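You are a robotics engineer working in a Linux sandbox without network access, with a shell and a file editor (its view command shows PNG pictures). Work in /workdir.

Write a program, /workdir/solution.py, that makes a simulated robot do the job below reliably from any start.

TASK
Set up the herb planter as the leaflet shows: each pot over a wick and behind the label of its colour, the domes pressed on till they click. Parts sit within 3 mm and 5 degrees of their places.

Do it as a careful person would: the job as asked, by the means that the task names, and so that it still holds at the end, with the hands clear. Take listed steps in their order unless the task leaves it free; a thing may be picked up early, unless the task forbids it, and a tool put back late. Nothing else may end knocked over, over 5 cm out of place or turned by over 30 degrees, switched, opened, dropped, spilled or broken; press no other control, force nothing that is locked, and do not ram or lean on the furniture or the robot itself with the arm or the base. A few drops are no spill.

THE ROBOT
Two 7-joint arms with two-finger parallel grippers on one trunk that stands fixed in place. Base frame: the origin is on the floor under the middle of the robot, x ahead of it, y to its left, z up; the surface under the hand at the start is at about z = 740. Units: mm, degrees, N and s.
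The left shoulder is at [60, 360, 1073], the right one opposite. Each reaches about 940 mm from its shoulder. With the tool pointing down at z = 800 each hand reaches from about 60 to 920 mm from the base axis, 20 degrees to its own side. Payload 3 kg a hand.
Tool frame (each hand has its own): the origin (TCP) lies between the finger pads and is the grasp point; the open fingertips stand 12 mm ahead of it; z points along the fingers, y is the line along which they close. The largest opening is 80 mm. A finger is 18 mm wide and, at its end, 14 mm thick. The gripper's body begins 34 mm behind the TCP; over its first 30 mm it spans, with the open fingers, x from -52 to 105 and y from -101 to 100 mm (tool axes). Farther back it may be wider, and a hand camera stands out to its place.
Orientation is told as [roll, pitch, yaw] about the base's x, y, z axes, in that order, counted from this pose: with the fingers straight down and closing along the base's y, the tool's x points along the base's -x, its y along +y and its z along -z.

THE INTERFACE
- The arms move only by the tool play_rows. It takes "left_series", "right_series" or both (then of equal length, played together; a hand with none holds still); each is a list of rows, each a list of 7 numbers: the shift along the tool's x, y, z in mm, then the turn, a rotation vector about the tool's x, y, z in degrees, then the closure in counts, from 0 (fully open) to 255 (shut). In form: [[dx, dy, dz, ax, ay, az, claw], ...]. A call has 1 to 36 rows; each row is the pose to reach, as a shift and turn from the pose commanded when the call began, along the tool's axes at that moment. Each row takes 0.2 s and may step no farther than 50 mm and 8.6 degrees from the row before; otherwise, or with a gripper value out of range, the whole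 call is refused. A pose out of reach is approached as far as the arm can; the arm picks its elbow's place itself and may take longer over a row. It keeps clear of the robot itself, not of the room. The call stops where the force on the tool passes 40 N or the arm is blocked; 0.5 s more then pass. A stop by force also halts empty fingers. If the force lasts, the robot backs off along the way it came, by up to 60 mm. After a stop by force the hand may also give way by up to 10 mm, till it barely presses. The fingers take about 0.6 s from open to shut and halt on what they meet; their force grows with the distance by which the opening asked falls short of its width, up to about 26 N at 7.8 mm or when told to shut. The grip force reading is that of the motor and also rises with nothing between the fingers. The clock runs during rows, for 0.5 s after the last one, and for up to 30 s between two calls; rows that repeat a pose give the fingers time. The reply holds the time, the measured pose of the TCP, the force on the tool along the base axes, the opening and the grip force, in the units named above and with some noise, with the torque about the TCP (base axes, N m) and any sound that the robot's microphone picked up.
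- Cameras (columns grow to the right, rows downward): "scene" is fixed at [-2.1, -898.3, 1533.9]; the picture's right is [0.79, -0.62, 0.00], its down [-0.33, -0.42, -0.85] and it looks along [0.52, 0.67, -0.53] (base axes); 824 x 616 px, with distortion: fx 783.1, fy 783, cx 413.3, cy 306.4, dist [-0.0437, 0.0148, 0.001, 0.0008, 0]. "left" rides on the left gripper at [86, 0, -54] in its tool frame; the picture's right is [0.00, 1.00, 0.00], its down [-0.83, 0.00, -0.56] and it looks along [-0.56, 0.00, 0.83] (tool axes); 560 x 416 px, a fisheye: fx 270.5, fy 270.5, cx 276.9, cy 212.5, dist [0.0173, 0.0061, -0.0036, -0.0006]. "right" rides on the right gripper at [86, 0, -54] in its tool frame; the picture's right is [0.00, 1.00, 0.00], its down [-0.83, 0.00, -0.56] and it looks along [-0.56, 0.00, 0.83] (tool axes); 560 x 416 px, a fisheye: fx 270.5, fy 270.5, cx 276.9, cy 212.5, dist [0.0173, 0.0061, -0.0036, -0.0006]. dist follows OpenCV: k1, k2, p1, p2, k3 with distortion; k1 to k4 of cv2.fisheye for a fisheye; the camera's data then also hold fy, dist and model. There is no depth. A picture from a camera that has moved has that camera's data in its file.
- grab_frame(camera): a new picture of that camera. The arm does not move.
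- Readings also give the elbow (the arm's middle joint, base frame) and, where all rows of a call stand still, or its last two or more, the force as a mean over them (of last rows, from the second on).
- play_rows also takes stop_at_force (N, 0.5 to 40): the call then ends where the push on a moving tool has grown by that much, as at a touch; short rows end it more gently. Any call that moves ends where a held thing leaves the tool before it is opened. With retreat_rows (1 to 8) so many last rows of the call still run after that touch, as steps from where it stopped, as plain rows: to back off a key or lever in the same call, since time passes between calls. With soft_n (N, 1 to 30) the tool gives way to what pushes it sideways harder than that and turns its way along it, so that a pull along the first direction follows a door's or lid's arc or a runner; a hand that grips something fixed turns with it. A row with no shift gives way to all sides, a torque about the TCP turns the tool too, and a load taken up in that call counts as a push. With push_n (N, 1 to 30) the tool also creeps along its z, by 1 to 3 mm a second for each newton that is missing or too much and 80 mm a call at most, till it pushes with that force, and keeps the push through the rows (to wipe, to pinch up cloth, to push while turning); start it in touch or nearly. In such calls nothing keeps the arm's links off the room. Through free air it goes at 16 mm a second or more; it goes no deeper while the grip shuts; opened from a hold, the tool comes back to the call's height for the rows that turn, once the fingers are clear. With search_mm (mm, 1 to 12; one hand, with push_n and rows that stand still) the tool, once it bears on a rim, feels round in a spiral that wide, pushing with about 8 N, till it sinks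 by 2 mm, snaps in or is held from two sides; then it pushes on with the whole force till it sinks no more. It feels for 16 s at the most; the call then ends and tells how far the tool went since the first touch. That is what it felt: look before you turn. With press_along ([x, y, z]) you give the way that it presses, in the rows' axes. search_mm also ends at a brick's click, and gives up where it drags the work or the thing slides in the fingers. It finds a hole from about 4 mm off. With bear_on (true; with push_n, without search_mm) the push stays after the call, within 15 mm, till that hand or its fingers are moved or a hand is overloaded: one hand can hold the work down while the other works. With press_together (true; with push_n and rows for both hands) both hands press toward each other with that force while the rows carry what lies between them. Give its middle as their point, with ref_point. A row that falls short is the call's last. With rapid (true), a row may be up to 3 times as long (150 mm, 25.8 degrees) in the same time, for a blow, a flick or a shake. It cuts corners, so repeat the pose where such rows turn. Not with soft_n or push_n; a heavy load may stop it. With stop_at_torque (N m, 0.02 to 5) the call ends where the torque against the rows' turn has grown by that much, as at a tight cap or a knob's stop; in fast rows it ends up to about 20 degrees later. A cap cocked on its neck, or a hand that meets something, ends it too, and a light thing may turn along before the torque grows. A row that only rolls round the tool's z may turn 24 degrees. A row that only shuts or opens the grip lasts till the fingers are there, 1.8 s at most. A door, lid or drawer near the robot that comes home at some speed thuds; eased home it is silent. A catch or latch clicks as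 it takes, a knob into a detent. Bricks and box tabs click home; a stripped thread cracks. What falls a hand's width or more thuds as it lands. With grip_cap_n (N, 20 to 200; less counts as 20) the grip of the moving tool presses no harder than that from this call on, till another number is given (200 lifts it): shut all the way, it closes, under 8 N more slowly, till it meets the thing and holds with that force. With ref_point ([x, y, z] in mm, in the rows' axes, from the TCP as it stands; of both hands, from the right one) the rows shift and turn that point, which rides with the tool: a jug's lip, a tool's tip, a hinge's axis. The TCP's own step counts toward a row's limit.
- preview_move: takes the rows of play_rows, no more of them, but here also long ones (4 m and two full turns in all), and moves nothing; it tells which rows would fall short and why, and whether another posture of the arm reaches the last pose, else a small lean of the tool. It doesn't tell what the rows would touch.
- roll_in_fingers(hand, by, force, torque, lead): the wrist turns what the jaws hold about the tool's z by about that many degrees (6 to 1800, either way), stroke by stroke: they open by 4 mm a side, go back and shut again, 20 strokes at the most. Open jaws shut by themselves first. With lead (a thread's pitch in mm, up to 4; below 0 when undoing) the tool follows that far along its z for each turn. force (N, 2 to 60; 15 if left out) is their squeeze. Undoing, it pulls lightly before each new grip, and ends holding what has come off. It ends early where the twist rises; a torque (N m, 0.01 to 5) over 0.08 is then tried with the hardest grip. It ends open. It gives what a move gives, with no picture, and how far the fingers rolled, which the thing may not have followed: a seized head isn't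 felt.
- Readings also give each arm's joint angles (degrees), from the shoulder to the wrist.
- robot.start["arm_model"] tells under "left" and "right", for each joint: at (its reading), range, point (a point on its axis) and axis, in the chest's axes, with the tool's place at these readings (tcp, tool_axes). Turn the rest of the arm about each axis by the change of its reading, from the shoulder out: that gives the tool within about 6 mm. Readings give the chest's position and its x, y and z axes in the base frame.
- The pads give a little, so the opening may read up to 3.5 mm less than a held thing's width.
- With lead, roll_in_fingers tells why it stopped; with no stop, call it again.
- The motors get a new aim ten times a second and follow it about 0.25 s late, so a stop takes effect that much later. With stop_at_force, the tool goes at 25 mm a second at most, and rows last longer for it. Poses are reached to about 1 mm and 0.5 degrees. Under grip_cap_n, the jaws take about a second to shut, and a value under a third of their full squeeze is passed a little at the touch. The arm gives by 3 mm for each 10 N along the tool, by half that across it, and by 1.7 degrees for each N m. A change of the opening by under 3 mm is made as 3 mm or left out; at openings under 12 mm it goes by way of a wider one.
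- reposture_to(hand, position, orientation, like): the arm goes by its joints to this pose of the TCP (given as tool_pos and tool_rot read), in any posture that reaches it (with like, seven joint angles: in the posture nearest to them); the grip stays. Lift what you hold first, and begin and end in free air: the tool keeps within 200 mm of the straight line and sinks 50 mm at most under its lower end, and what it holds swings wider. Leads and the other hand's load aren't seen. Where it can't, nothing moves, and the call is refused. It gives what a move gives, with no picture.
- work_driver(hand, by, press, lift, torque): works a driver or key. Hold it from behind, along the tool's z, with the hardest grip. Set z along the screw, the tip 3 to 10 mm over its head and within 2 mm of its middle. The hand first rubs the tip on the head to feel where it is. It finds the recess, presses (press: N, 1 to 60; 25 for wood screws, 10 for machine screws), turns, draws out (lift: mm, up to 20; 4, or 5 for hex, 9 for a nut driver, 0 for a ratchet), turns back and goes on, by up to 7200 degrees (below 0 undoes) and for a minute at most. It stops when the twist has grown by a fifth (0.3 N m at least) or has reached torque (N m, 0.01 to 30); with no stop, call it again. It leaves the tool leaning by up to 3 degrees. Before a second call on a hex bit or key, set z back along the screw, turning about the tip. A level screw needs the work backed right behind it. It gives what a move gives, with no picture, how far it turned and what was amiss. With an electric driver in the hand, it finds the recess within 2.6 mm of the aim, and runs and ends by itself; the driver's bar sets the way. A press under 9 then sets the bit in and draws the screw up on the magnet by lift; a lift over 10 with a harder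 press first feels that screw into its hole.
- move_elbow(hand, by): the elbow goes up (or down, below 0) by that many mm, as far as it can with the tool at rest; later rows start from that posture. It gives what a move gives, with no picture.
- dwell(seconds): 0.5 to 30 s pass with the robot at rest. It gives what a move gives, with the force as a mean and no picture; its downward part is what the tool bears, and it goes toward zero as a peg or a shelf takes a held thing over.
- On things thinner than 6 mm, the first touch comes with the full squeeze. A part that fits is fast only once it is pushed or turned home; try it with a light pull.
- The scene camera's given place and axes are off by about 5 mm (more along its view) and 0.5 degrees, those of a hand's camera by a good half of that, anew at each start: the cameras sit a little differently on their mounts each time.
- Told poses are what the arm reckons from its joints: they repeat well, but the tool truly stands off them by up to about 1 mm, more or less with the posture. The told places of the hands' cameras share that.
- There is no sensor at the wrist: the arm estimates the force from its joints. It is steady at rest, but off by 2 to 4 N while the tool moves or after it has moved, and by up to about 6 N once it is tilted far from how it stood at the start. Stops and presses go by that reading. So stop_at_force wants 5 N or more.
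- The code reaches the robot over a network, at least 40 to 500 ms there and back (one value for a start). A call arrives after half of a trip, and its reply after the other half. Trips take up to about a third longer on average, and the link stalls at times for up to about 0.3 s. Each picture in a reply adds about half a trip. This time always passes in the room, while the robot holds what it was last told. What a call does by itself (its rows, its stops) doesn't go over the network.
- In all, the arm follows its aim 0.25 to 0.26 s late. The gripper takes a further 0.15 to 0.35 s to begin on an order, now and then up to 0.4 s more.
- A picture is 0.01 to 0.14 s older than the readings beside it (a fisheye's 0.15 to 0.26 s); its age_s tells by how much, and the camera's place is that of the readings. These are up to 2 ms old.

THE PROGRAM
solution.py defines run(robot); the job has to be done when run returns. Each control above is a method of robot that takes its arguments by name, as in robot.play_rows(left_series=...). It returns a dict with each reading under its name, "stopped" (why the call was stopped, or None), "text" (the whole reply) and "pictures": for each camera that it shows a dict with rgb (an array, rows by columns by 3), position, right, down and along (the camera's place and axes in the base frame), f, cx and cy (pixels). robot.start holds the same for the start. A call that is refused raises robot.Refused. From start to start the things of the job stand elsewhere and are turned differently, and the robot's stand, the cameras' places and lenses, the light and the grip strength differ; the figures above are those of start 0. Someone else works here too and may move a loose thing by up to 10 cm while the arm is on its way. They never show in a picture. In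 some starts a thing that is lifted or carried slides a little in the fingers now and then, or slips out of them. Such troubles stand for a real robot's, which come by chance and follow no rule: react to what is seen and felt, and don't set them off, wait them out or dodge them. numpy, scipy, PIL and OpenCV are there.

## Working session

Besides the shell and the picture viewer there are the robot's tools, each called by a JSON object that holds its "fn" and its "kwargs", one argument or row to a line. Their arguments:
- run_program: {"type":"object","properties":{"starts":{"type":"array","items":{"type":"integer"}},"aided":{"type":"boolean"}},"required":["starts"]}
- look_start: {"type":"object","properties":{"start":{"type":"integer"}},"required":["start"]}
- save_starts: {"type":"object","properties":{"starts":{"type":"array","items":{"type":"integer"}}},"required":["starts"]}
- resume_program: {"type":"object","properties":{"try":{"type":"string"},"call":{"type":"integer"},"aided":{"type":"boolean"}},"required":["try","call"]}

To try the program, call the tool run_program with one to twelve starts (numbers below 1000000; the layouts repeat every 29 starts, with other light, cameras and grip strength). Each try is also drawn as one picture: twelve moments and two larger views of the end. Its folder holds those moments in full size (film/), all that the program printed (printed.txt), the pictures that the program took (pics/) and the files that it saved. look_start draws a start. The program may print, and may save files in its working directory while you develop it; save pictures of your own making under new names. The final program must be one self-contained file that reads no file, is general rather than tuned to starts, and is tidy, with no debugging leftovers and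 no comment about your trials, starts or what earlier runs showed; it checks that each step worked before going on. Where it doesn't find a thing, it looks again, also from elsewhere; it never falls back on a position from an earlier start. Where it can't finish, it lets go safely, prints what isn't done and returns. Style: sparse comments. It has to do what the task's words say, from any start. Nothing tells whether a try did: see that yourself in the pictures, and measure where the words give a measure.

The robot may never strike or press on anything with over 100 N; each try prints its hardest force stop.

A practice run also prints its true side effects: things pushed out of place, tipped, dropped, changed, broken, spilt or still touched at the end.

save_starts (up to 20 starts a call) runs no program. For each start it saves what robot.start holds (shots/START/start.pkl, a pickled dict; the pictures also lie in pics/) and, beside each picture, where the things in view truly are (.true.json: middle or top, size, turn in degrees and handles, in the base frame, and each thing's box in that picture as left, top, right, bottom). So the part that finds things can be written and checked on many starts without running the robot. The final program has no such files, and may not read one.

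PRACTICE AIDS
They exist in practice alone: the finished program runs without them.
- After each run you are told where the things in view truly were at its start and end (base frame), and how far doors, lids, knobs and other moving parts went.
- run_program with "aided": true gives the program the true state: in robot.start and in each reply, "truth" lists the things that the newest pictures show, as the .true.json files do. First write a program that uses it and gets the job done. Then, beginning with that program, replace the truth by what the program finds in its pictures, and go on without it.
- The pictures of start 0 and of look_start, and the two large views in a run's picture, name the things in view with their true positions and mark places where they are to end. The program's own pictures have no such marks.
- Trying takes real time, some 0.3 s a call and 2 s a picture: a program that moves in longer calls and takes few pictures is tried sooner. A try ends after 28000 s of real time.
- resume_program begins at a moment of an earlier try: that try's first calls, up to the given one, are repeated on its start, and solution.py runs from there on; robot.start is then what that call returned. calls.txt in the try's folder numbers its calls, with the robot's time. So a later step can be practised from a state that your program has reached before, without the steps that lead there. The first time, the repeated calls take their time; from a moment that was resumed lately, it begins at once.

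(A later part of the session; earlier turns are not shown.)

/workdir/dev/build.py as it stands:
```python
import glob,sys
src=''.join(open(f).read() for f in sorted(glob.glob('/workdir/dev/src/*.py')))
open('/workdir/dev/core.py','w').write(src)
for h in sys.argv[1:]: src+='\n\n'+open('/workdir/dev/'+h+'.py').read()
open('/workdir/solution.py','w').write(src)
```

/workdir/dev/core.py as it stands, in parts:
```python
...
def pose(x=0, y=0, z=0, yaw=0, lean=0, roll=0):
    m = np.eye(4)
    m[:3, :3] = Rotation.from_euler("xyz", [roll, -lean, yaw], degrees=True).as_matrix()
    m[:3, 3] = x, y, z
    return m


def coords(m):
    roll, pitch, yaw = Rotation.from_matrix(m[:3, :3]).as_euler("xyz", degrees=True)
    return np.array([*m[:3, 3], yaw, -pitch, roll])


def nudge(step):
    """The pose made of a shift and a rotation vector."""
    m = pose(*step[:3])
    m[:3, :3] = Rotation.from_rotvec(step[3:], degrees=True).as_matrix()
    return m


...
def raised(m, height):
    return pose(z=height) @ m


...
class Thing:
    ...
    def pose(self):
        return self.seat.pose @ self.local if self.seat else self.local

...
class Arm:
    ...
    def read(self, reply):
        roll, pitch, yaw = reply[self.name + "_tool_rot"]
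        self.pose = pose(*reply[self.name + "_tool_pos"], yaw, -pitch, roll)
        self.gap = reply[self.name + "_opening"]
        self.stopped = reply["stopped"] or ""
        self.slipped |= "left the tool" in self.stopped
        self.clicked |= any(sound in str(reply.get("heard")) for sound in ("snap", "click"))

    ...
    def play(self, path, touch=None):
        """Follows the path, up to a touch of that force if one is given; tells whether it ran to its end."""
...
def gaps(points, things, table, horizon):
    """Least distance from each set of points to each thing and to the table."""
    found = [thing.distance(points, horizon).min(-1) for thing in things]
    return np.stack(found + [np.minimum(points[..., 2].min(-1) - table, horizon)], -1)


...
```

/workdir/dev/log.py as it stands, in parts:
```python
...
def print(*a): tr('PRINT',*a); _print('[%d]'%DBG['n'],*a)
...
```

{"fn": "run_program", "kwargs": {
  "starts": [3016,3019,3022,3025,3028]
}}

```text
start 3016: the program ran to its end; ended at 857 s after 437 calls; force stops 0; side effects: none; picture: runs/020_start3016/film.png
truly, at the start (base frame, mm): wick stick middle [825.0, 160.0, 778.0], turned -90.0 degrees; wick stick middle [825.0, 222.0, 778.0], turned -90.0 degrees; wick stick middle [825.0, 284.0, 778.0], turned -90.0 degrees; oak deck middle [640.0, -45.0, 758.0], turned -90.0 degrees; orange herb pot middle [680.0, 275.0, 794.0], turned -90.0 degrees; blue herb pot middle [710.0, 168.0, 794.0], turned -25.0 degrees; yellow herb pot middle [630.0, 180.0, 794.0], turned -90.0 degrees; basil label middle [825.0, -317.0, 777.0], turned -90.0 degrees; thyme label middle [825.0, -389.0, 777.0], turned -90.0 degrees; parsley label middle [825.0, -245.0, 777.0], turned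 -90.0 degrees; level float middle [866.0, -383.0, 792.0], turned 76.0 degrees; clear dome middle [612.0, -261.0, 780.0], turned 82.0 degrees; clear dome middle [730.0, -265.0, 780.0], turned -90.0 degrees; clear dome middle [622.0, -353.0, 780.0], turned 74.0 degrees; herb planter board middle [720.0, -45.0, 758.0], turned -90.0 degrees
truly, at the end (base frame, mm): oak deck middle [787.0, -42.0, 811.0], turned -89.0 degrees; orange herb pot middle [800.0, 54.0, 820.0], turned -108.0 degrees; blue herb pot middle [801.0, -22.0, 820.0], turned -43.0 degrees; yellow herb pot middle [802.0, -98.0, 820.0], turned -108.0 degrees; basil label middle [747.0, 53.0, 820.0], turned -89.0 degrees; thyme label middle [770.0, -226.0, 753.0], turned -153.0 degrees; parsley label middle [750.0, -98.0, 820.0], turned -90.0 degrees; level float middle [866.0, -383.0, 792.0], turned 76.0 degrees; clear dome middle [800.0, 54.0, 865.0], turned 114.0 degrees; clear dome middle [802.0, -98.0, 865.0], turned -79.0 degrees; clear dome middle [801.0, -22.0, 865.0], turned 96.0 degrees
Trying again: the wick does not go home
Trying again: the left hand did not get there (stopped in row 11 (left hand): the held thing left the tool; the commanded pose is now the measured one)
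Trying again: the float has moved
Trying again: the right hand did not get there (stopped in row 11 (right hand): the held thing left the tool; the commanded pose is now the measured one)
Trying again: no label can be brought to its place
Trying again: no label can be brought to its place
Trying again: no label can be brought to its place
Giving up: no label can be brought to its place
Not done: label of the blue row, float

start 3019: the program ran to its end; ended at 554 s after 308 calls; force stops 0; side effects: none; picture: runs/020_start3019/film.png
truly, at the start (base frame, mm): wick stick middle [725.0, 210.0, 778.0], turned -90.0 degrees; wick stick middle [725.0, 272.0, 778.0], turned -90.0 degrees; wick stick middle [725.0, 334.0, 778.0], turned -90.0 degrees; oak deck middle [540.0, 5.0, 758.0], turned -90.0 degrees; orange herb pot middle [580.0, 325.0, 794.0], turned -90.0 degrees; blue herb pot middle [630.0, 225.0, 794.0], turned -90.0 degrees; yellow herb pot middle [530.0, 230.0, 794.0], turned -90.0 degrees; basil label middle [725.0, -267.0, 777.0], turned -90.0 degrees; thyme label middle [725.0, -339.0, 777.0], turned -90.0 degrees; parsley label middle [725.0, -195.0, 777.0], turned -90.0 degrees; level float middle [617.0, -272.0, 792.0], turned -117.0 degrees; clear dome middle [530.0, -215.0, 780.0], turned -90.0 degrees; clear dome middle [630.0, -215.0, 780.0], turned -90.0 degrees; clear dome middle [546.0, -329.0, 780.0], turned -80.0 degrees; herb planter board middle [620.0, 5.0, 758.0], turned -90.0 degrees; planter trough middle [690.0, 5.0, 781.0], turned -90.0 degrees
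truly, at the end (base frame, mm): oak deck middle [689.0, 4.0, 811.0], turned -90.0 degrees; orange herb pot middle [704.0, 99.0, 820.0], turned -110.0 degrees; blue herb pot middle [704.0, 23.0, 820.0], turned -110.0 degrees; yellow herb pot middle [703.0, -51.0, 820.0], turned -110.0 degrees; basil label middle [652.0, 99.0, 820.0], turned -91.0 degrees; thyme label middle [651.0, 25.0, 820.0], turned -90.0 degrees; parsley label middle [651.0, -50.0, 820.0], turned -90.0 degrees; level float middle [704.0, -111.0, 810.0], turned -158.0 degrees; clear dome middle [704.0, 99.0, 865.0], turned -70.0 degrees; clear dome middle [703.0, -51.0, 865.0], turned -81.0 degrees; clear dome middle [704.0, 23.0, 865.0], turned -50.0 degrees
Trying again: the wick slipped out of the fingers
The planter is set up.

start 3022: the program ran to its end; ended at 766 s after 405 calls; force stops 1, the hardest at 929 N; side effects: none; picture: runs/020_start3022/film.png
truly, at the start (base frame, mm): wick stick middle [675.0, 160.0, 778.0], turned -90.0 degrees; wick stick middle [675.0, 222.0, 778.0], turned -90.0 degrees; wick stick middle [675.0, 284.0, 778.0], turned -90.0 degrees; oak deck middle [443.0, -74.0, 758.0], turned -94.0 degrees; orange herb pot middle [530.0, 275.0, 794.0], turned -90.0 degrees; blue herb pot middle [580.0, 175.0, 794.0], turned -90.0 degrees; yellow herb pot middle [480.0, 180.0, 794.0], turned -90.0 degrees; basil label middle [675.0, -317.0, 777.0], turned -90.0 degrees; thyme label middle [675.0, -389.0, 777.0], turned -90.0 degrees; parsley label middle [675.0, -245.0, 777.0], turned -90.0 degrees; level float middle [762.0, -263.0, 750.0], turned -96.0 degrees; clear dome middle [480.0, -265.0, 780.0], turned -90.0 degrees; clear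 dome middle [580.0, -265.0, 780.0], turned -90.0 degrees; clear dome middle [480.0, -365.0, 780.0], turned -90.0 degrees; planter trough middle [640.0, -45.0, 781.0], turned -90.0 degrees; herb planter board middle [570.0, -45.0, 758.0], turned -90.0 degrees
truly, at the end (base frame, mm): oak deck middle [639.0, -43.0, 811.0], turned -90.0 degrees; orange herb pot middle [653.0, 51.0, 820.0], turned -110.0 degrees; blue herb pot middle [653.0, -24.0, 820.0], turned -100.0 degrees; yellow herb pot middle [653.0, -98.0, 820.0], turned -110.0 degrees; basil label middle [601.0, 52.0, 820.0], turned -89.0 degrees; thyme label middle [601.0, -23.0, 820.0], turned -90.0 degrees; parsley label middle [600.0, -97.0, 820.0], turned -90.0 degrees; level float middle [654.0, -159.0, 810.0], turned -40.0 degrees; clear dome middle [653.0, 51.0, 865.0], turned -70.0 degrees; clear dome middle [653.0, -98.0, 865.0], turned -80.0 degrees; clear dome middle [653.0, -24.0, 865.0], turned -60.0 degrees
Trying again: the fingers closed to 0.0 mm on the wick
Trying again: the wick is not where it was
The planter is set up.

start 3025: the program ran to its end; ended at 538 s after 307 calls; force stops 0; side effects: none; picture: runs/020_start3025/film.png
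truly, at the start (base frame, mm): wick stick middle [725.0, 310.0, 778.0], turned -90.0 degrees; wick stick middle [725.0, 372.0, 778.0], turned -90.0 degrees; wick stick middle [725.0, 434.0, 778.0], turned -90.0 degrees; oak deck middle [540.0, 105.0, 758.0], turned -90.0 degrees; orange herb pot middle [580.0, 425.0, 794.0], turned -90.0 degrees; blue herb pot middle [630.0, 325.0, 794.0], turned -90.0 degrees; yellow herb pot middle [529.0, 312.0, 794.0], turned -55.0 degrees; basil label middle [725.0, -167.0, 777.0], turned -90.0 degrees; thyme label middle [725.0, -239.0, 777.0], turned -90.0 degrees; parsley label middle [725.0, -95.0, 777.0], turned -90.0 degrees; level float middle [550.0, -290.0, 792.0], turned 140.0 degrees; clear dome middle [530.0, -115.0, 780.0], turned -90.0 degrees; clear dome middle [630.0, -115.0, 780.0], turned -90.0 degrees; clear dome middle [515.0, -226.0, 780.0], turned -169.0 degrees; planter trough middle [690.0, 105.0, 781.0], turned -90.0 degrees; herb planter board middle [620.0, 105.0, 758.0], turned -90.0 degrees
truly, at the end (base frame, mm): oak deck middle [690.0, 104.0, 811.0], turned -90.0 degrees; orange herb pot middle [705.0, 199.0, 820.0], turned -110.0 degrees; blue herb pot middle [705.0, 124.0, 820.0], turned -111.0 degrees; yellow herb pot middle [705.0, 48.0, 820.0], turned -75.0 degrees; basil label middle [653.0, 199.0, 820.0], turned -89.0 degrees; thyme label middle [652.0, 125.0, 820.0], turned -90.0 degrees; parsley label middle [652.0, 49.0, 820.0], turned -90.0 degrees; level float middle [706.0, -12.0, 810.0], turned 110.0 degrees; clear dome middle [705.0, 199.0, 865.0], turned -61.0 degrees; clear dome middle [705.0, 124.0, 865.0], turned -74.0 degrees; clear dome middle [705.0, 48.0, 865.0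], turned -149.0 degrees
Trying again: the dome slipped out of the fingers
The planter is set up.

start 3028: the program ran to its end; ended at 486 s after 300 calls; force stops 0; side effects: none; picture: runs/020_start3028/film.png
truly, at the start (base frame, mm): wick stick middle [775.0, 110.0, 778.0], turned -90.0 degrees; wick stick middle [775.0, 172.0, 778.0], turned -90.0 degrees; wick stick middle [775.0, 234.0, 778.0], turned -90.0 degrees; oak deck middle [590.0, -95.0, 758.0], turned -90.0 degrees; orange herb pot middle [630.0, 225.0, 794.0], turned -90.0 degrees; blue herb pot middle [680.0, 125.0, 794.0], turned -90.0 degrees; yellow herb pot middle [580.0, 130.0, 794.0], turned -90.0 degrees; basil label middle [775.0, -367.0, 777.0], turned -90.0 degrees; thyme label middle [775.0, -439.0, 777.0], turned -90.0 degrees; parsley label middle [775.0, -295.0, 777.0], turned -90.0 degrees; level float middle [643.0, -381.0, 792.0], turned 34.0 degrees; clear dome middle [580.0, -315.0, 780.0], turned -90.0 degrees; clear dome middle [694.0, -307.0, 780.0], turned -60.0 degrees; clear dome middle [561.0, -412.0, 780.0], turned 82.0 degrees; herb planter board middle [670.0, -95.0, 758.0], turned -90.0 degrees; planter trough middle [740.0, -95.0, 781.0], turned -90.0 degrees
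truly, at the end (base frame, mm): oak deck middle [742.0, -95.0, 811.0], turned -90.0 degrees; orange herb pot middle [756.0, 0.0, 820.0], turned -110.0 degrees; blue herb pot middle [757.0, -76.0, 820.0], turned -87.0 degrees; yellow herb pot middle [757.0, -150.0, 820.0], turned -120.0 degrees; basil label middle [704.0, 0.0, 820.0], turned -90.0 degrees; thyme label middle [704.0, -75.0, 820.0], turned -90.0 degrees; parsley label middle [704.0, -150.0, 820.0], turned -90.0 degrees; level float middle [756.0, -211.0, 810.0], turned 14.0 degrees; clear dome middle [756.0, 0.0, 865.0], turned -71.0 degrees; clear dome middle [757.0, -150.0, 865.0], turned -50.0 degrees; clear dome middle [757.0, -76.0, 865.0], turned 112.0 degrees
The planter is set up.
```

```bash
cd /workdir/runs/020_start3022 && ls . film | head -40 && ls pics | wc -l && head -5 calls.txt | cut -c1-300 && grep -n -i -E "force|stop" calls.txt | cut -c1-260 | head -40
```

```text
.:
calls.txt
film
film.png
pics
printed.txt
solution.py

film:
00_0s.png
01_25s.png
02_78s.png
03_102s.png
04_135s.png
05_174s.png
06_242s.png
07_307s.png
08_386s.png
09_479s.png
10_658s.png
11_766s.png
256
1 3.5 s play_rows
2 5.7 s play_rows
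3 5.9 s grab_frame
4 10.9 s play_rows
5 11.2 s grab_frame
```

View /workdir/runs/020_start3022/film.png

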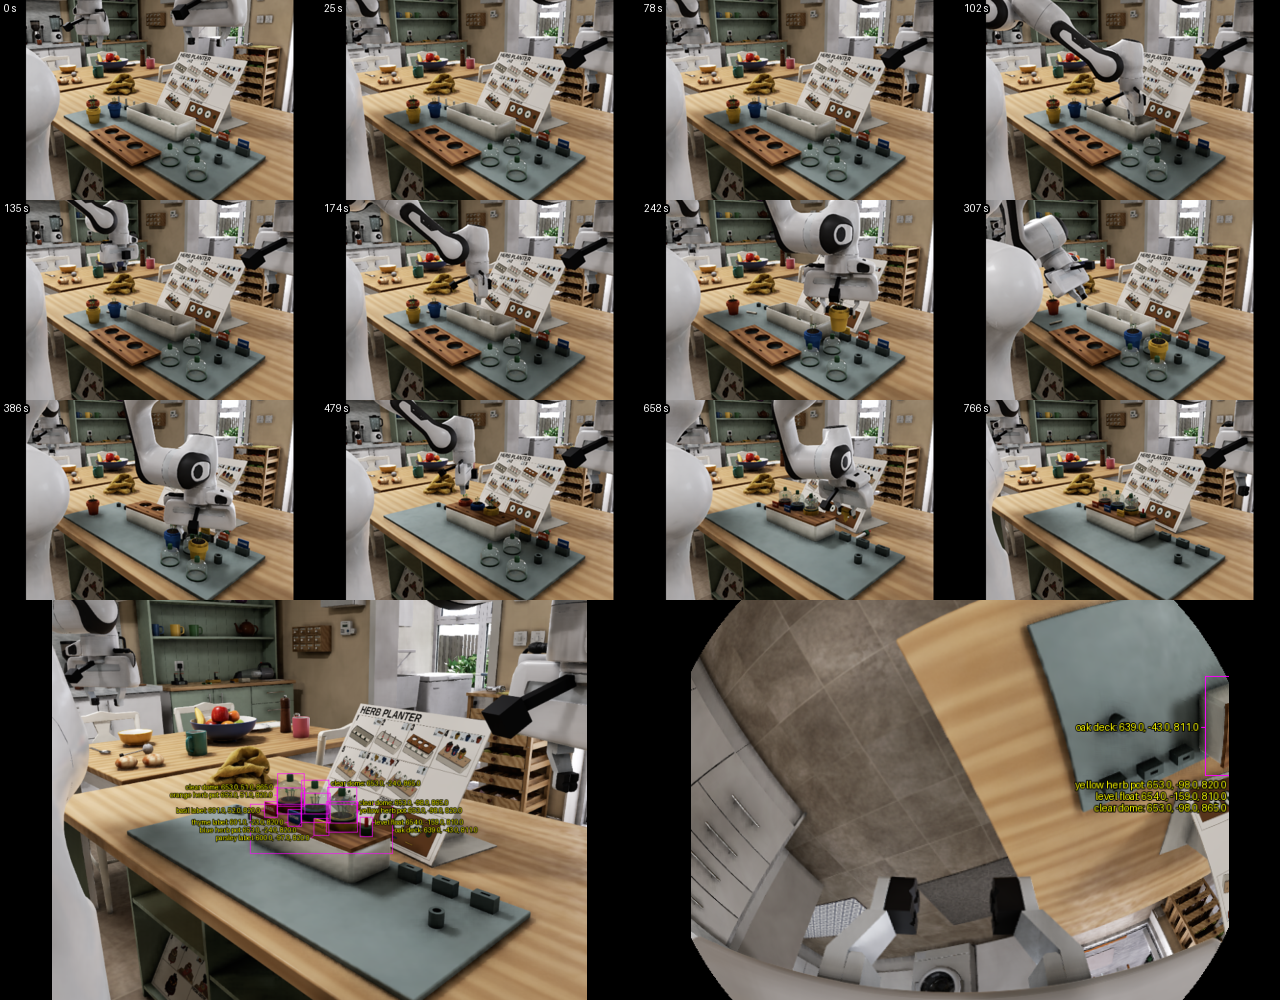

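```bash
cd /workdir/runs/020_start3022 && awk '{printf "%s:%s%s ", $1,$2,($4=="grab_frame"?"g":"")}' calls.txt | fold -w 200; echo; cat printed.txt; ls pics | head -8; cat /workdir/dev/truth.py
```

```text
1:3.5 2:5.7 3:5.9g 4:10.9 5:11.2g 6:15.8 7:16.1g 8:18.7 9:18.9g 10:24.7 11:27.9 12:28.1g 13:32.5 14:32.8g 15:37.4 16:37.6g 17:40.3 18:40.5g 19:44.5 20:44.7g 21:49.3 22:52.0 23:52.3g 24:55.6 25:57.9 26
:58.1g 27:77.7 28:80.8 29:81.0g 30:82.7 31:84.6 32:86.7 33:89.7 34:89.9g 35:95.0 36:95.3g 37:97.2 38:97.4g 39:99.0 40:101.7 41:102.9 42:104.6 43:106.6 44:106.8g 45:112.7 46:112.9g 47:114.6 48:116.5 49
:117.8 50:119.4 51:120.5 52:125.2 53:125.4g 54:128.2 55:128.4g 56:130.2 57:131.7 58:131.9g 59:135.3 60:135.5g 61:141.1 62:141.3g 63:147.0 64:147.3g 65:150.0 66:150.2g 67:151.9 68:153.7 69:155.4 70:158
.3 71:158.6g 72:162.6 73:163.0g 74:164.9 75:165.1g 76:166.7 77:169.4 78:170.5 79:172.1 80:174.0 81:174.2g 82:183.7 83:188.8 84:189.0g 85:190.6 86:190.8g 87:192.2 88:194.2 89:196.4 90:199.3 91:199.6g 9
2:205.0 93:205.9 94:206.1g 95:208.0 96:208.2g 97:209.7 98:211.4 99:212.5 100:214.1 101:216.0 102:216.2g 103:225.8 104:226.1g 105:227.8 106:228.0g 107:229.4 108:231.1 109:233.4 110:236.3 111:236.5g 112
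:241.9 113:243.7 114:243.9g 115:245.8 116:246.0g 117:247.5 118:249.3 119:250.4 120:252.2 121:254.1 122:254.3g 123:260.7 124:265.1 125:265.4g 126:266.9 127:267.2g 128:268.6 129:270.5 130:272.2 131:275.
2 132:275.4g 133:280.8 134:282.3 135:282.5g 136:284.3 137:284.6g 138:286.0 139:287.8 140:288.9 141:290.7 142:292.6 143:292.8g 144:299.0 145:302.1 146:307.3 147:310.6 148:310.9g 149:312.5 150:312.7g 15
1:314.1 152:316.1 153:317.8 154:320.7 155:320.9g 156:326.5 157:329.1 158:329.3g 159:333.3 160:333.6g 161:335.2 162:337.0 163:339.8 164:340.9 165:342.8 166:345.5 167:345.8g 168:348.4 169:348.6g 170:351
.5 171:351.7g 172:353.4 173:353.7g 174:355.2 175:357.1 176:358.8 177:361.8 178:362.1g 179:365.7 180:365.9g 181:367.7 182:368.0g 183:369.4 184:371.7 185:372.8 186:374.6 187:376.5 188:376.8g 189:382.0 1
90:382.2g 191:384.1 192:384.4g 193:385.8 194:387.8 195:390.0 196:393.0 197:393.2g 198:397.1 199:397.4g 200:399.2 201:399.4g 202:401.0 203:405.6 204:406.8 205:408.5 206:410.4 207:410.6g 208:415.0 209:4
15.2g 210:416.9 211:417.1g 212:418.5 213:420.5 214:422.9 215:425.9 216:426.1g 217:430.2 218:430.5g 219:432.3 220:432.6g 221:434.1 222:438.7 223:439.8 224:441.6 225:443.5 226:443.7g 227:449.2 228:452.1
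 229:452.4g 230:453.9 231:454.1g 232:455.4 233:457.2 234:459.4 235:462.3 236:462.5g 237:466.1 238:466.4g 239:468.2 240:468.4g 241:469.9 242:474.5 243:475.7 244:477.5 245:479.4 246:479.6g 247:487.0 248
:489.5 249:489.8g 250:491.5 251:491.7g 252:493.1 253:495.0 254:497.0 255:500.0 256:500.2g 257:505.1 258:505.4g 259:507.3 260:507.5g 261:509.1 262:511.4 263:512.5 264:514.2 265:516.2 266:516.4g 267:522
.1 268:522.4g 269:523.9 270:524.1g 271:525.6 272:527.5 273:529.3 274:532.2 275:532.4g 276:537.5 277:537.7g 278:539.6 279:539.8g 280:541.3 281:543.7 282:546.1 283:547.2 284:548.8 285:550.7 286:550.9g 2
87:554.4 288:554.6g 289:556.1 290:556.3g 291:557.7 292:559.4 293:561.3 294:564.3 295:564.5g 296:568.3 297:568.5g 298:570.6 299:570.8g 300:572.4 301:574.9 302:577.2 303:578.4 304:580.1 305:582.1 306:58
2.3g 307:584.7 308:584.9g 309:587.1 310:589.1 311:591.3 312:594.2 313:594.4g 314:599.8 315:600.1g 316:603.2 317:603.5g 318:605.1 319:608.2 320:609.4 321:611.1 322:613.6 323:613.8g 324:618.1 325:618.4g
 326:620.5 327:622.4 328:624.1 329:627.0 330:627.2g 331:632.2 332:632.4g 333:635.0 334:635.2g 335:637.0 336:640.2 337:641.3 338:643.0 339:645.1 340:645.3g 341:649.0 342:649.2g 343:651.3 344:653.3 345:
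655.5 346:658.4 347:658.6g 348:662.2 349:662.4g 350:665.0 351:665.3g 352:666.8 353:670.2 354:671.4 355:672.9 356:675.0 357:675.2g 358:680.3 359:680.6g 360:682.1 361:682.3g 362:683.6 363:685.6 364:687.
4 365:690.4 366:690.6g 367:696.0 368:697.5 369:697.8g 370:699.7 371:699.9g 372:701.4 373:703.2 374:704.3 375:706.1 376:708.0 377:708.2g 378:710.7 379:710.9g 380:712.5 381:712.7g 382:714.0 383:716.0 38
4:717.5 385:720.4 386:720.6g 387:725.5 388:725.7g 389:731.0 390:731.2g 391:732.9 392:737.7 393:738.9 394:740.8 395:744.1 396:744.4g 397:747.7 398:748.0g 399:751.3 400:755.2 401:755.4g 402:759.3 403:76
2.4 404:762.6g 405:766.3 
Trying again: the fingers closed to 0.0 mm on the wick
Trying again: the wick is not where it was
The planter is set up.
000_left.json
000_left.png
000_right.json
000_right.png
000_scene.json
000_scene.png
004_left.json
004_left.png
KEYS={'wick':'wick','deck':'deck','pot':'pot','dome':'dome','label':'label','float':'float','trough':'trough','board':'board'}
LCOL={'basil':'orange','thyme':'blue','parsley':'yellow'}
def truth_thing(t):
    n=t['name']; kind=[k for k in KEYS if k in n]
    if not kind: return None
    kind=kind[0]; col=''
    if kind=='pot': col=n.split()[0]
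    if kind=='label': col=LCOL[n.split()[0]]
    shape={'wick':WICK,'deck':DECK,'dome':DOME,'float':FLOAT,'trough':TROUGH,'board':BOARD}.get(kind) or (POTS if kind=='pot' else LABELS)[col]
    h=t['size'][2] if kind!='deck' else 14.5
    c=np.array(t['centre'],float)
    if t['tilt']<25:
        if kind not in('board',): c[2]=(c[2]+sum(t['foot_top_z']))/3
        m=pose(*c,t['yaw']+90)@pose(z=-h/2)
    else:
        m=pose(*c,t['yaw']+90,-t['tilt'])@pose(z=-h/2)
    return Thing(kind,shape,col,local=m)
```

```bash
cd /workdir && cat > solution.py <<'E'
def run(robot):
    print(robot.start["text"][:900])
E
cd runs/020_start3022/pics && ls *.png | sed -n 14,30p | tr '\n' ' '
```

```text
035_right.png 039_left.png 046_left.png 049_left.png 051_left.png 058_left.png 061_left.png 069_left.png 072_left.png 075_left.png 078_left.png 080_left.png 083_left.png 085_left.png 091_left.png 093_left.png 096_left.png 
```

{"fn": "resume_program", "kwargs": {
  "try": "020_start3022",
  "call": 49,
  "aided": true
}}

```text
start 3022: the program ran to its end; ended at 118 s after 0 calls; force stops 1, the hardest at 929 N; side effects: none; picture: runs/021_start3022/film.png
truly, at the start (base frame, mm): wick stick middle [675.0, 160.0, 778.0], turned -90.0 degrees; wick stick middle [675.0, 222.0, 778.0], turned -90.0 degrees; wick stick middle [675.0, 284.0, 778.0], turned -90.0 degrees; oak deck middle [443.0, -74.0, 758.0], turned -94.0 degrees; orange herb pot middle [530.0, 275.0, 794.0], turned -90.0 degrees; blue herb pot middle [580.0, 175.0, 794.0], turned -90.0 degrees; yellow herb pot middle [480.0, 180.0, 794.0], turned -90.0 degrees; basil label middle [675.0, -317.0, 777.0], turned -90.0 degrees; thyme label middle [675.0, -389.0, 777.0], turned -90.0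 degrees; parsley label middle [675.0, -245.0, 777.0], turned -90.0 degrees; level float middle [762.0, -263.0, 750.0], turned -96.0 degrees; clear dome middle [480.0, -265.0, 780.0], turned -90.0 degrees; clear dome middle [580.0, -265.0, 780.0], turned -90.0 degrees; clear dome middle [480.0, -365.0, 780.0], turned -90.0 degrees; planter trough middle [640.0, -45.0, 781.0], turned -90.0 degrees; herb planter board middle [570.0, -45.0, 758.0], turned -90.0 degrees
truly, at the end (base frame, mm): wick stick middle [675.0, 161.0, 779.0], turned -90.0 degrees; wick stick middle [588.0, 217.0, 756.0], turned 22.0 degrees; wick stick middle [654.0, -99.0, 785.0], turned -120.0 degrees; oak deck middle [443.0, -74.0, 758.0], turned -94.0 degrees; orange herb pot middle [530.0, 275.0, 794.0], turned -90.0 degrees; blue herb pot middle [580.0, 175.0, 794.0], turned -90.0 degrees; yellow herb pot middle [480.0, 180.0, 794.0], turned -90.0 degrees; basil label middle [675.0, -316.0, 777.0], turned -90.0 degrees; thyme label middle [675.0, -388.0, 777.0], turned -90.0 degrees; parsley label middle [675.0, -244.0, 777.0], turned -90.0 degrees; level float middle [762.0, -263.0, 750.0], turned -96.0 degrees; clear dome middle [480.0, -265.0, 780.0], turned -90.0 degrees; clear dome middle [580.0, -265.0, 780.0], turned -90.0 degrees; clear dome middle [480.0, -365.0, 780.0], turned -90.0 degrees; planter trough middle [639.0, -44.0, 781.0], turned -90.0 degrees; herb planter leaflet middle [894.0, -37.0, 873.0], turned -100.0 degrees
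t: 117.8
left_tool_pos: [718.7, 185.3, 892.9]
left_tool_rot: [-3.7, -17.6, -0.4]
left_ft_force: [-0.4, -2.3, 1.0]
left_mean force: [-25.66, -13.31, 79.12]
left_ft_torque: [0.05, -0.25, -0.06]
left_opening: 0.0
left_gripper_force: 0.0
left_joint angles: [19.1, 29.7, -4.3, 111.1, 3.2, 21.4, 12.0]
left_elbow: [277.2, 290.9, 1306.7]
right_tool_pos: [487.5, -571.7, 1023.7]
right_tool_rot: [0.3, -0.6, -25.3]
right_ft_force: [-2.9, -3.8, 4.1]
right_mean force: [1.95, -1.04, 0.93]
right_ft_torque: [0.35, -0.42, 0.0]
right_opening: 80.0
right_gripper_force: 0.1
right_joint angles: [-10.0, -9.1, -16.1, 136.3, -2.8, 51.9, 1.0]
right_elbow: [83.8, -388.1, 1398.0]
left joints allow a turn about the tool's z of: [260.0, -140.0]
chest position: [-1.2, 0.1, 1073.0]
chest axes: [[1.0, -0.0002, 0.0012], [0.0002, 1.0, 0.0], [-0.0012, 0.0, 1.0]]
stops so far: 1, the hardest at 929 N
stopped in row 1 (left h
```

```bash
cd /workdir && cat > solution.py <<'E'
def run(robot):
    for line in robot.start["text"].splitlines():
        if not line.startswith(("right", "chest")):
            print(line[:700])
E
```

```text
(no output)
```

{"fn": "resume_program", "kwargs": {
  "try": "020_start3022",
  "call": 49
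}}

```text
start 3022: the program ran to its end; ended at 118 s after 0 calls; force stops 1, the hardest at 929 N; side effects: none; picture: runs/022_start3022/film.png
truly, at the start (base frame, mm): wick stick middle [675.0, 160.0, 778.0], turned -90.0 degrees; wick stick middle [675.0, 222.0, 778.0], turned -90.0 degrees; wick stick middle [675.0, 284.0, 778.0], turned -90.0 degrees; oak deck middle [443.0, -74.0, 758.0], turned -94.0 degrees; orange herb pot middle [530.0, 275.0, 794.0], turned -90.0 degrees; blue herb pot middle [580.0, 175.0, 794.0], turned -90.0 degrees; yellow herb pot middle [480.0, 180.0, 794.0], turned -90.0 degrees; basil label middle [675.0, -317.0, 777.0], turned -90.0 degrees; thyme label middle [675.0, -389.0, 777.0], turned -90.0 degrees; parsley label middle [675.0, -245.0, 777.0], turned -90.0 degrees; level float middle [762.0, -263.0, 750.0], turned -96.0 degrees; clear dome middle [480.0, -265.0, 780.0], turned -90.0 degrees; clear dome middle [580.0, -265.0, 780.0], turned -90.0 degrees; clear dome middle [480.0, -365.0, 780.0], turned -90.0 degrees; planter trough middle [640.0, -45.0, 781.0], turned -90.0 degrees; herb planter board middle [570.0, -45.0, 758.0], turned -90.0 degrees
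truly, at the end (base frame, mm): wick stick middle [675.0, 161.0, 779.0], turned -90.0 degrees; wick stick middle [588.0, 217.0, 756.0], turned 22.0 degrees; wick stick middle [654.0, -99.0, 785.0], turned -120.0 degrees; oak deck middle [443.0, -74.0, 758.0], turned -94.0 degrees; orange herb pot middle [530.0, 275.0, 794.0], turned -90.0 degrees; blue herb pot middle [580.0, 175.0, 794.0], turned -90.0 degrees; yellow herb pot middle [480.0, 180.0, 794.0], turned -90.0 degrees; basil label middle [675.0, -316.0, 777.0], turned -90.0 degrees; thyme label middle [675.0, -388.0, 777.0], turned -90.0 degrees; parsley label middle [675.0, -244.0, 777.0], turned -90.0 degrees; level float middle [762.0, -263.0, 750.0], turned -96.0 degrees; clear dome middle [480.0, -265.0, 780.0], turned -90.0 degrees; clear dome middle [580.0, -265.0, 780.0], turned -90.0 degrees; clear dome middle [480.0, -365.0, 780.0], turned -90.0 degrees; planter trough middle [639.0, -44.0, 781.0], turned -90.0 degrees; herb planter leaflet middle [894.0, -37.0, 873.0], turned -100.0 degrees
t: 117.8
left_tool_pos: [718.7, 185.3, 892.9]
left_tool_rot: [-3.7, -17.6, -0.4]
left_ft_force: [-0.4, -2.3, 1.0]
left_mean force: [-25.66, -13.31, 79.12]
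left_ft_torque: [0.05, -0.25, -0.06]
left_opening: 0.0
left_gripper_force: 0.0
left_joint angles: [19.1, 29.7, -4.3, 111.1, 3.2, 21.4, 12.0]
left_elbow: [277.2, 290.9, 1306.7]
left joints allow a turn about the tool's z of: [260.0, -140.0]
stops so far: 1, the hardest at 929 N
stopped in row 1 (left hand): the force on the tool passed its limit at 929 N (the readings are from after the stop); the commanded pose is now the measured one
```

{"fn": "resume_program", "kwargs": {
  "try": "020_start3022",
  "call": 48
}}

```text
start 3022: the program ran to its end; ended at 117 s after 0 calls; force stops 0; side effects: none; picture: runs/023_start3022/film.png
truly, at the start (base frame, mm): wick stick middle [675.0, 160.0, 778.0], turned -90.0 degrees; wick stick middle [675.0, 222.0, 778.0], turned -90.0 degrees; wick stick middle [675.0, 284.0, 778.0], turned -90.0 degrees; oak deck middle [443.0, -74.0, 758.0], turned -94.0 degrees; orange herb pot middle [530.0, 275.0, 794.0], turned -90.0 degrees; blue herb pot middle [580.0, 175.0, 794.0], turned -90.0 degrees; yellow herb pot middle [480.0, 180.0, 794.0], turned -90.0 degrees; basil label middle [675.0, -317.0, 777.0], turned -90.0 degrees; thyme label middle [675.0, -389.0, 777.0], turned -90.0 degrees; parsley label middle [675.0, -245.0, 777.0], turned -90.0 degrees; level float middle [762.0, -263.0, 750.0], turned -96.0 degrees; clear dome middle [480.0, -265.0, 780.0], turned -90.0 degrees; clear dome middle [580.0, -265.0, 780.0], turned -90.0 degrees; clear dome middle [480.0, -365.0, 780.0], turned -90.0 degrees; planter trough middle [640.0, -45.0, 781.0], turned -90.0 degrees; herb planter board middle [570.0, -45.0, 758.0], turned -90.0 degrees
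truly, at the end (base frame, mm): wick stick middle [675.0, 160.0, 778.0], turned -90.0 degrees; wick stick middle [675.0, 222.0, 778.0], turned -90.0 degrees; wick stick middle [654.0, -100.0, 784.0], turned -120.0 degrees; oak deck middle [443.0, -74.0, 758.0], turned -94.0 degrees; orange herb pot middle [530.0, 275.0, 794.0], turned -90.0 degrees; blue herb pot middle [580.0, 175.0, 794.0], turned -90.0 degrees; yellow herb pot middle [480.0, 180.0, 794.0], turned -90.0 degrees; basil label middle [675.0, -317.0, 777.0], turned -90.0 degrees; thyme label middle [675.0, -389.0, 777.0], turned -90.0 degrees; parsley label middle [675.0, -245.0, 777.0], turned -90.0 degrees; level float middle [762.0, -263.0, 750.0], turned -96.0 degrees; clear dome middle [480.0, -265.0, 780.0], turned -90.0 degrees; clear dome middle [580.0, -265.0, 780.0], turned -90.0 degrees; clear dome middle [480.0, -365.0, 780.0], turned -90.0 degrees; planter trough middle [639.0, -45.0, 781.0], turned -90.0 degrees; herb planter board middle [570.0, -45.0, 758.0], turned -90.0 degrees
t: 116.5
left_tool_pos: [674.2, 222.8, 798.3]
left_tool_rot: [0.2, 0.3, -0.3]
left_ft_force: [0.8, -1.6, 0.4]
left_ft_torque: [-0.02, -0.07, 0.01]
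left_opening: 29.9
left_gripper_force: 0.0
left_joint angles: [16.5, 37.2, -3.9, 108.3, 4.0, 34.9, 9.8]
left_elbow: [308.0, 293.2, 1275.0]
left joints allow a turn about the tool's z of: [250.0, -140.0]
```

```bash
cd /workdir && cat > solution.py <<'E'
import numpy as np
def run(robot):
    rng=np.random.default_rng(0)
    def go(rows,**k):
        r=robot.play_rows(left_series=rows,**k); return r
    r=go([[0,0,0,0,0,0,255]]*3,stop_at_force=40)
    print(r['t'],r['left_tool_pos'],r['left_opening'],r['left_ft_force'],r['stopped'])
    if r['stopped']: return
    off=np.zeros(6); n=0
    for k in range(60):
        rows=[]; cur=off.copy()
        for c in range(7):
            new=rng.uniform(-1,1,6)*[1,1,1,.3,.3,.3]
            rows+=[[*(cur-off),159],[*(new-off),159],[*(new-off),159],[*(new-off),255],[*(new-off),255]]; cur=new
        r=go([[float(v) for v in row[:6]]+[row[6]] for row in rows]); off=cur; n+=7
        if r['stopped'] or abs(r['left_opening']-10)>3 or k%10==0: print(n,r['t'],r['left_tool_pos'],r['left_opening'],r['left_ft_force'],r['stopped'])
        if r['stopped'] or abs(r['left_opening']-10)>3: return
E
```

```text
(no output)
```

{"fn": "resume_program", "kwargs": {
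  "try": "020_start3022",
  "call": 48
}}

```text
start 3022: the program ran to its end; ended at 121 s after 2 calls; force stops 1, the hardest at 40 N; side effects: herbs wick1 is still touched; picture: runs/024_start3022/film.png
truly, at the start (base frame, mm): wick stick middle [675.0, 160.0, 778.0], turned -90.0 degrees; wick stick middle [675.0, 222.0, 778.0], turned -90.0 degrees; wick stick middle [675.0, 284.0, 778.0], turned -90.0 degrees; oak deck middle [443.0, -74.0, 758.0], turned -94.0 degrees; orange herb pot middle [530.0, 275.0, 794.0], turned -90.0 degrees; blue herb pot middle [580.0, 175.0, 794.0], turned -90.0 degrees; yellow herb pot middle [480.0, 180.0, 794.0], turned -90.0 degrees; basil label middle [675.0, -317.0, 777.0], turned -90.0 degrees; thyme label middle [675.0, -389.0, 777.0], turned -90.0 degrees; parsley label middle [675.0, -245.0, 777.0], turned -90.0 degrees; level float middle [762.0, -263.0, 750.0], turned -96.0 degrees; clear dome middle [480.0, -265.0, 780.0], turned -90.0 degrees; clear dome middle [580.0, -265.0, 780.0], turned -90.0 degrees; clear dome middle [480.0, -365.0, 780.0], turned -90.0 degrees; planter trough middle [640.0, -45.0, 781.0], turned -90.0 degrees; herb planter board middle [570.0, -45.0, 758.0], turned -90.0 degrees
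truly, at the end (base frame, mm): wick stick middle [675.0, 160.0, 778.0], turned -90.0 degrees; wick stick middle [675.0, 222.0, 779.0], turned -84.0 degrees; wick stick middle [654.0, -100.0, 784.0], turned -120.0 degrees; oak deck middle [443.0, -74.0, 758.0], turned -94.0 degrees; orange herb pot middle [530.0, 275.0, 794.0], turned -90.0 degrees; blue herb pot middle [580.0, 175.0, 794.0], turned -90.0 degrees; yellow herb pot middle [480.0, 180.0, 794.0], turned -90.0 degrees; basil label middle [675.0, -317.0, 777.0], turned -90.0 degrees; thyme label middle [675.0, -389.0, 777.0], turned -90.0 degrees; parsley label middle [675.0, -245.0, 777.0], turned -90.0 degrees; level float middle [762.0, -263.0, 750.0], turned -96.0 degrees; clear dome middle [480.0, -265.0, 780.0], turned -90.0 degrees; clear dome middle [580.0, -265.0, 780.0], turned -90.0 degrees; clear dome middle [480.0, -365.0, 780.0], turned -90.0 degrees; planter trough middle [639.0, -45.0, 781.0], turned -90.0 degrees; herb planter board middle [570.0, -45.0, 758.0], turned -90.0 degrees
118.5 [674.0, 222.8, 798.9] 9.2 [2.7, -2.4, 2.8] None
7 120.7 [673.7, 222.7, 799.2] 9.2 [2.1, -1.4, 0.6] stopped in row 4 (left hand): the force on the tool passed its limit at 40 N (the readings are from after the stop); the commanded pose is now the measured one
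```

```bash
cd /workdir && cat > dev/x2.py <<'E'
def run(robot):
    rng=np.random.default_rng(1)
    arm=Arm.__new__(Arm); arm.robot=robot; arm.name='left'; arm.side=1; arm.shoulder=np.array([60,360,1073.]); arm.slipped=arm.clicked=False; arm.load=None
    arm.read(robot.start); arm.aim=arm.pose; home=arm.pose.copy()
    import re
    for name,opt,claw in STRATS:
        out=[]
        for k in range(N):
            d=rng.uniform(-1,1,6)*[1,1.2,1,.3,.3,.3]
            arm.opening=30; arm.play([arm.aim]*3+[home@nudge(d)]*2)
            y=arm.pose[1,3]
            r=robot.play_rows(left_series=[[0,0,0,0,0,0,claw]]*3,**opt); arm.read(r)
            if arm.stopped:
                arm.aim=arm.pose; out.append((k,round(y-222,1),re.findall(r'at (\d+) N',arm.stopped)))
            if abs(arm.gap-10)>3 and not arm.stopped or norm((arm.pose-home)[:3,3])>10: print(name,'lost',out,arm.gap); return
        print(name,r['t'],r['left_gripper_force'],arm.gap,out)
N=60
STRATS=[('plain',{},255),('cap',dict(grip_cap_n=199),255)]
E
python3 dev/build.py x2
```

```text
(no output)
```

{"fn": "resume_program", "kwargs": {
  "try": "020_start3022",
  "call": 48
}}

```text
start 3022: the program ran to its end; ended at 583 s after 240 calls; force stops 0; side effects: herbs wick1 is still touched; picture: runs/025_start3022/film.png
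truly, at the start (base frame, mm): wick stick middle [675.0, 160.0, 778.0], turned -90.0 degrees; wick stick middle [675.0, 222.0, 778.0], turned -90.0 degrees; wick stick middle [675.0, 284.0, 778.0], turned -90.0 degrees; oak deck middle [443.0, -74.0, 758.0], turned -94.0 degrees; orange herb pot middle [530.0, 275.0, 794.0], turned -90.0 degrees; blue herb pot middle [580.0, 175.0, 794.0], turned -90.0 degrees; yellow herb pot middle [480.0, 180.0, 794.0], turned -90.0 degrees; basil label middle [675.0, -317.0, 777.0], turned -90.0 degrees; thyme label middle [675.0, -389.0, 777.0], turned -90.0 degrees; parsley label middle [675.0, -245.0, 777.0], turned -90.0 degrees; level float middle [762.0, -263.0, 750.0], turned -96.0 degrees; clear dome middle [480.0, -265.0, 780.0], turned -90.0 degrees; clear dome middle [580.0, -265.0, 780.0], turned -90.0 degrees; clear dome middle [480.0, -365.0, 780.0], turned -90.0 degrees; planter trough middle [640.0, -45.0, 781.0], turned -90.0 degrees; herb planter board middle [570.0, -45.0, 758.0], turned -90.0 degrees
truly, at the end (base frame, mm): wick stick middle [675.0, 160.0, 778.0], turned -90.0 degrees; wick stick middle [675.0, 222.0, 779.0], turned -79.0 degrees; wick stick middle [654.0, -100.0, 784.0], turned -120.0 degrees; oak deck middle [443.0, -74.0, 758.0], turned -94.0 degrees; orange herb pot middle [530.0, 275.0, 794.0], turned -90.0 degrees; blue herb pot middle [580.0, 175.0, 794.0], turned -90.0 degrees; yellow herb pot middle [480.0, 180.0, 794.0], turned -90.0 degrees; basil label middle [675.0, -317.0, 777.0], turned -90.0 degrees; thyme label middle [675.0, -389.0, 777.0], turned -90.0 degrees; parsley label middle [675.0, -245.0, 777.0], turned -90.0 degrees; level float middle [762.0, -263.0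, 750.0], turned -96.0 degrees; clear dome middle [480.0, -265.0, 780.0], turned -90.0 degrees; clear dome middle [580.0, -265.0, 780.0], turned -90.0 degrees; clear dome middle [480.0, -365.0, 780.0], turned -90.0 degrees; planter trough middle [639.0, -45.0, 781.0], turned -90.0 degrees; herb planter board middle [570.0, -45.0, 758.0], turned -90.0 degrees
plain 349.9 34.1 9.9 []
cap 582.6 34.8 9.9 []
```

```bash
cd /workdir && cat > dev/e30.py <<'E'
import glob,re,collections
rows=collections.defaultdict(list)
for f in sorted(glob.glob('/workdir/runs/*/trace.txt')):
    L=open(f).read().split('\n'); kind=None; prev=None
    for l in L:
        if ' PICK ' in l: kind=[k for k in ('wick','deck','pot','dome','label','float') if k in l.split('cost')[0]][0]; first=True
        m=re.search(r' (l|r) (\w+) (\d+) \[(.*?)\] miss \[(.*?)\] gap (\S+) F \[(.*?)\]',l)
        if m and kind and m[2]=='pick':
            cur=[[float(x) for x in m[i].split()] for i in (4,5,7)]
            if m[3]=='3' and first and prev and float(m[6])<prev[3]-3:
                first=False
                rows[kind].append((f.split('/')[3],float(m[6]),cur[0][3:5],[round(a-b,1) for a,b in zip(cur[1],prev[1])],cur[2],'STOP' in l))
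            prev=cur+[float(m[6])]
for k,v in rows.items():
    print(k,len(v),sorted(collections.Counter(r[1] for r in v).items()),sum(r[-1] for r in v))
for r in rows['wick']:
    if r[1]<9.6 or abs(r[3][2])>0.45: print(r)
E
python3 dev/e30.py | cut -c1-400 | head -60; grep -h "STOP" runs/*/trace.txt | grep -i "passed its limit" | cut -c1-250 | head
```

```text
wick 115 [(8.6, 1), (8.7, 3), (8.8, 1), (9.0, 3), (9.4, 2), (9.5, 1), (9.7, 2), (9.8, 14), (9.9, 64), (10.0, 14), (10.1, 10)] 0
deck 51 [(21.6, 2), (21.7, 7), (21.8, 27), (21.9, 10), (22.0, 3), (33.8, 1), (34.0, 1)] 0
pot 130 [(56.1, 1), (56.2, 15), (56.3, 5), (56.4, 18), (56.5, 6), (56.6, 20), (56.7, 9), (56.8, 15), (56.9, 2), (57.0, 26), (57.1, 11), (57.2, 2)] 0
dome 93 [(12.4, 4), (12.5, 6), (12.6, 18), (12.7, 4), (12.8, 11), (12.9, 20), (13.0, 8), (24.9, 1), (35.6, 3), (35.7, 2), (35.8, 5), (35.9, 1), (36.0, 5), (36.3, 1), (48.3, 1), (48.6, 2), (49.2, 1)] 0
label 90 [(12.6, 1), (34.7, 1), (34.8, 2), (35.1, 1), (35.2, 9), (35.3, 14), (35.4, 31), (35.5, 5), (35.6, 2), (35.7, 3), (35.8, 1), (35.9, 4), (36.0, 16)] 0
float 38 [(10.9, 1), (20.1, 1), (20.4, 1), (20.5, 6), (20.6, 5), (20.7, 14), (20.8, 2), (20.9, 1), (21.0, 1), (21.1, 1), (22.4, 1), (23.0, 1), (26.5, 1), (38.1, 2)] 0
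('007_start0', 9.9, [-40.0, 15.0], [-0.1, 0.1, -1.3], [-1.8, -2.5, 1.3], False)
('007_start21', 9.9, [-50.0, 30.0], [-0.1, -0.1, -1.0], [1.5, 0.4, 0.2], False)
('012_start63', 9.7, [9.9, -0.0], [0.1, -0.2, 1.3], [-3.1, -0.4, 3.0], False)
('015_start45', 8.6, [-73.4, -13.7], [0.0, -0.1, -0.1], [-1.1, 0.8, 0.3], False)
('015_start45', 9.0, [-178.7, -55.0], [-0.1, -0.2, 0.0], [-0.3, -2.0, 3.7], False)
('016_start68', 9.4, [-20.0, 20.0], [0.0, 0.0, 0.1], [-0.8, 0.4, -0.1], False)
('016_start68', 9.5, [0.0, 15.0], [0.0, 0.3, 0.0], [-1.5, 0.5, 0.0], False)
('016_start68', 9.4, [20.0, 5.0], [0.0, -0.1, 0.2], [-0.9, 0.7, 0.9], False)
('018_start204', 9.0, [-62.1, 30.0], [0.2, 0.3, 0.0], [0.2, -0.3, 1.6], False)
('018_start204', 8.7, [-108.9, 9.9], [0.3, -0.2, -0.1], [0.0, -1.4, 2.7], False)
('018_start204', 8.7, [0.4, -45.0], [0.3, 0.7, 0.1], [-0.1, 1.3, 2.7], False)
('018_start207', 9.0, [-78.6, 25.0], [-0.3, -0.3, 0.0], [-0.1, -2.0, 3.1], False)
('019_start204', 8.7, [-58.3, 29.4], [-0.7, -0.8, 0.0], [-3.4, 0.2, 4.6], False)
('019_start207', 8.8, [-62.9, 30.0], [-0.4, -0.4, 0.0], [-0.6, -1.3, 3.3], False)
```

```bash
cd /workdir && cat > dev/x2.py <<'E'
def run(robot):
    rng=np.random.default_rng(2)
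    arm=Arm.__new__(Arm); arm.robot=robot; arm.name='left'; arm.side=1; arm.shoulder=np.array([60,360,1073.]); arm.slipped=arm.clicked=False; arm.load=None
    arm.read(robot.start); arm.aim=arm.pose; home=arm.pose.copy()
    import re
    np.set_printoptions(precision=1,suppress=True,linewidth=200)
    for name,opt,claw,lean,dz,N in STRATS:
        out=[]; gaps=[]
        for k in range(N):
            d=rng.uniform(-1,1,6)*[.6,.8,.8,.3,.3,.3]*(k>0)
            arm.opening=30
            if k or name!='a':
                arm.play([arm.aim]*3); arm.go(raised(home,dz)@pose(lean=lean)@nudge(d))
            before=arm.pose
            r=robot.play_rows(left_series=[[0,0,0,0,0,0,claw]]*3,stop_at_force=40,**opt); arm.read(r); mv=(arm.pose-before)[:3,3]; gaps.append(arm.gap)
            if arm.stopped: arm.aim=arm.pose
            if arm.stopped or arm.gap<9.5 or abs(mv[2])>.45: print(name,k,coords(before)-[675,222,798,0,0,0],mv,arm.gap,r['left_ft_force'],re.findall(r'at (\d+) N',arm.stopped))
            if abs(arm.gap-10)>3 and not arm.stopped or norm((arm.pose-home)[:3,3])>15: print(name,'lost',arm.gap); return
        print(name,r['t'],np.percentile(gaps,[0,10,50,100]))
STRATS=[('a',{},255,0,0,70),('b',{},255,12,0,50),('c',{},255,0,3,50)]
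E
python3 dev/build.py x2
```

```text
(no output)
```

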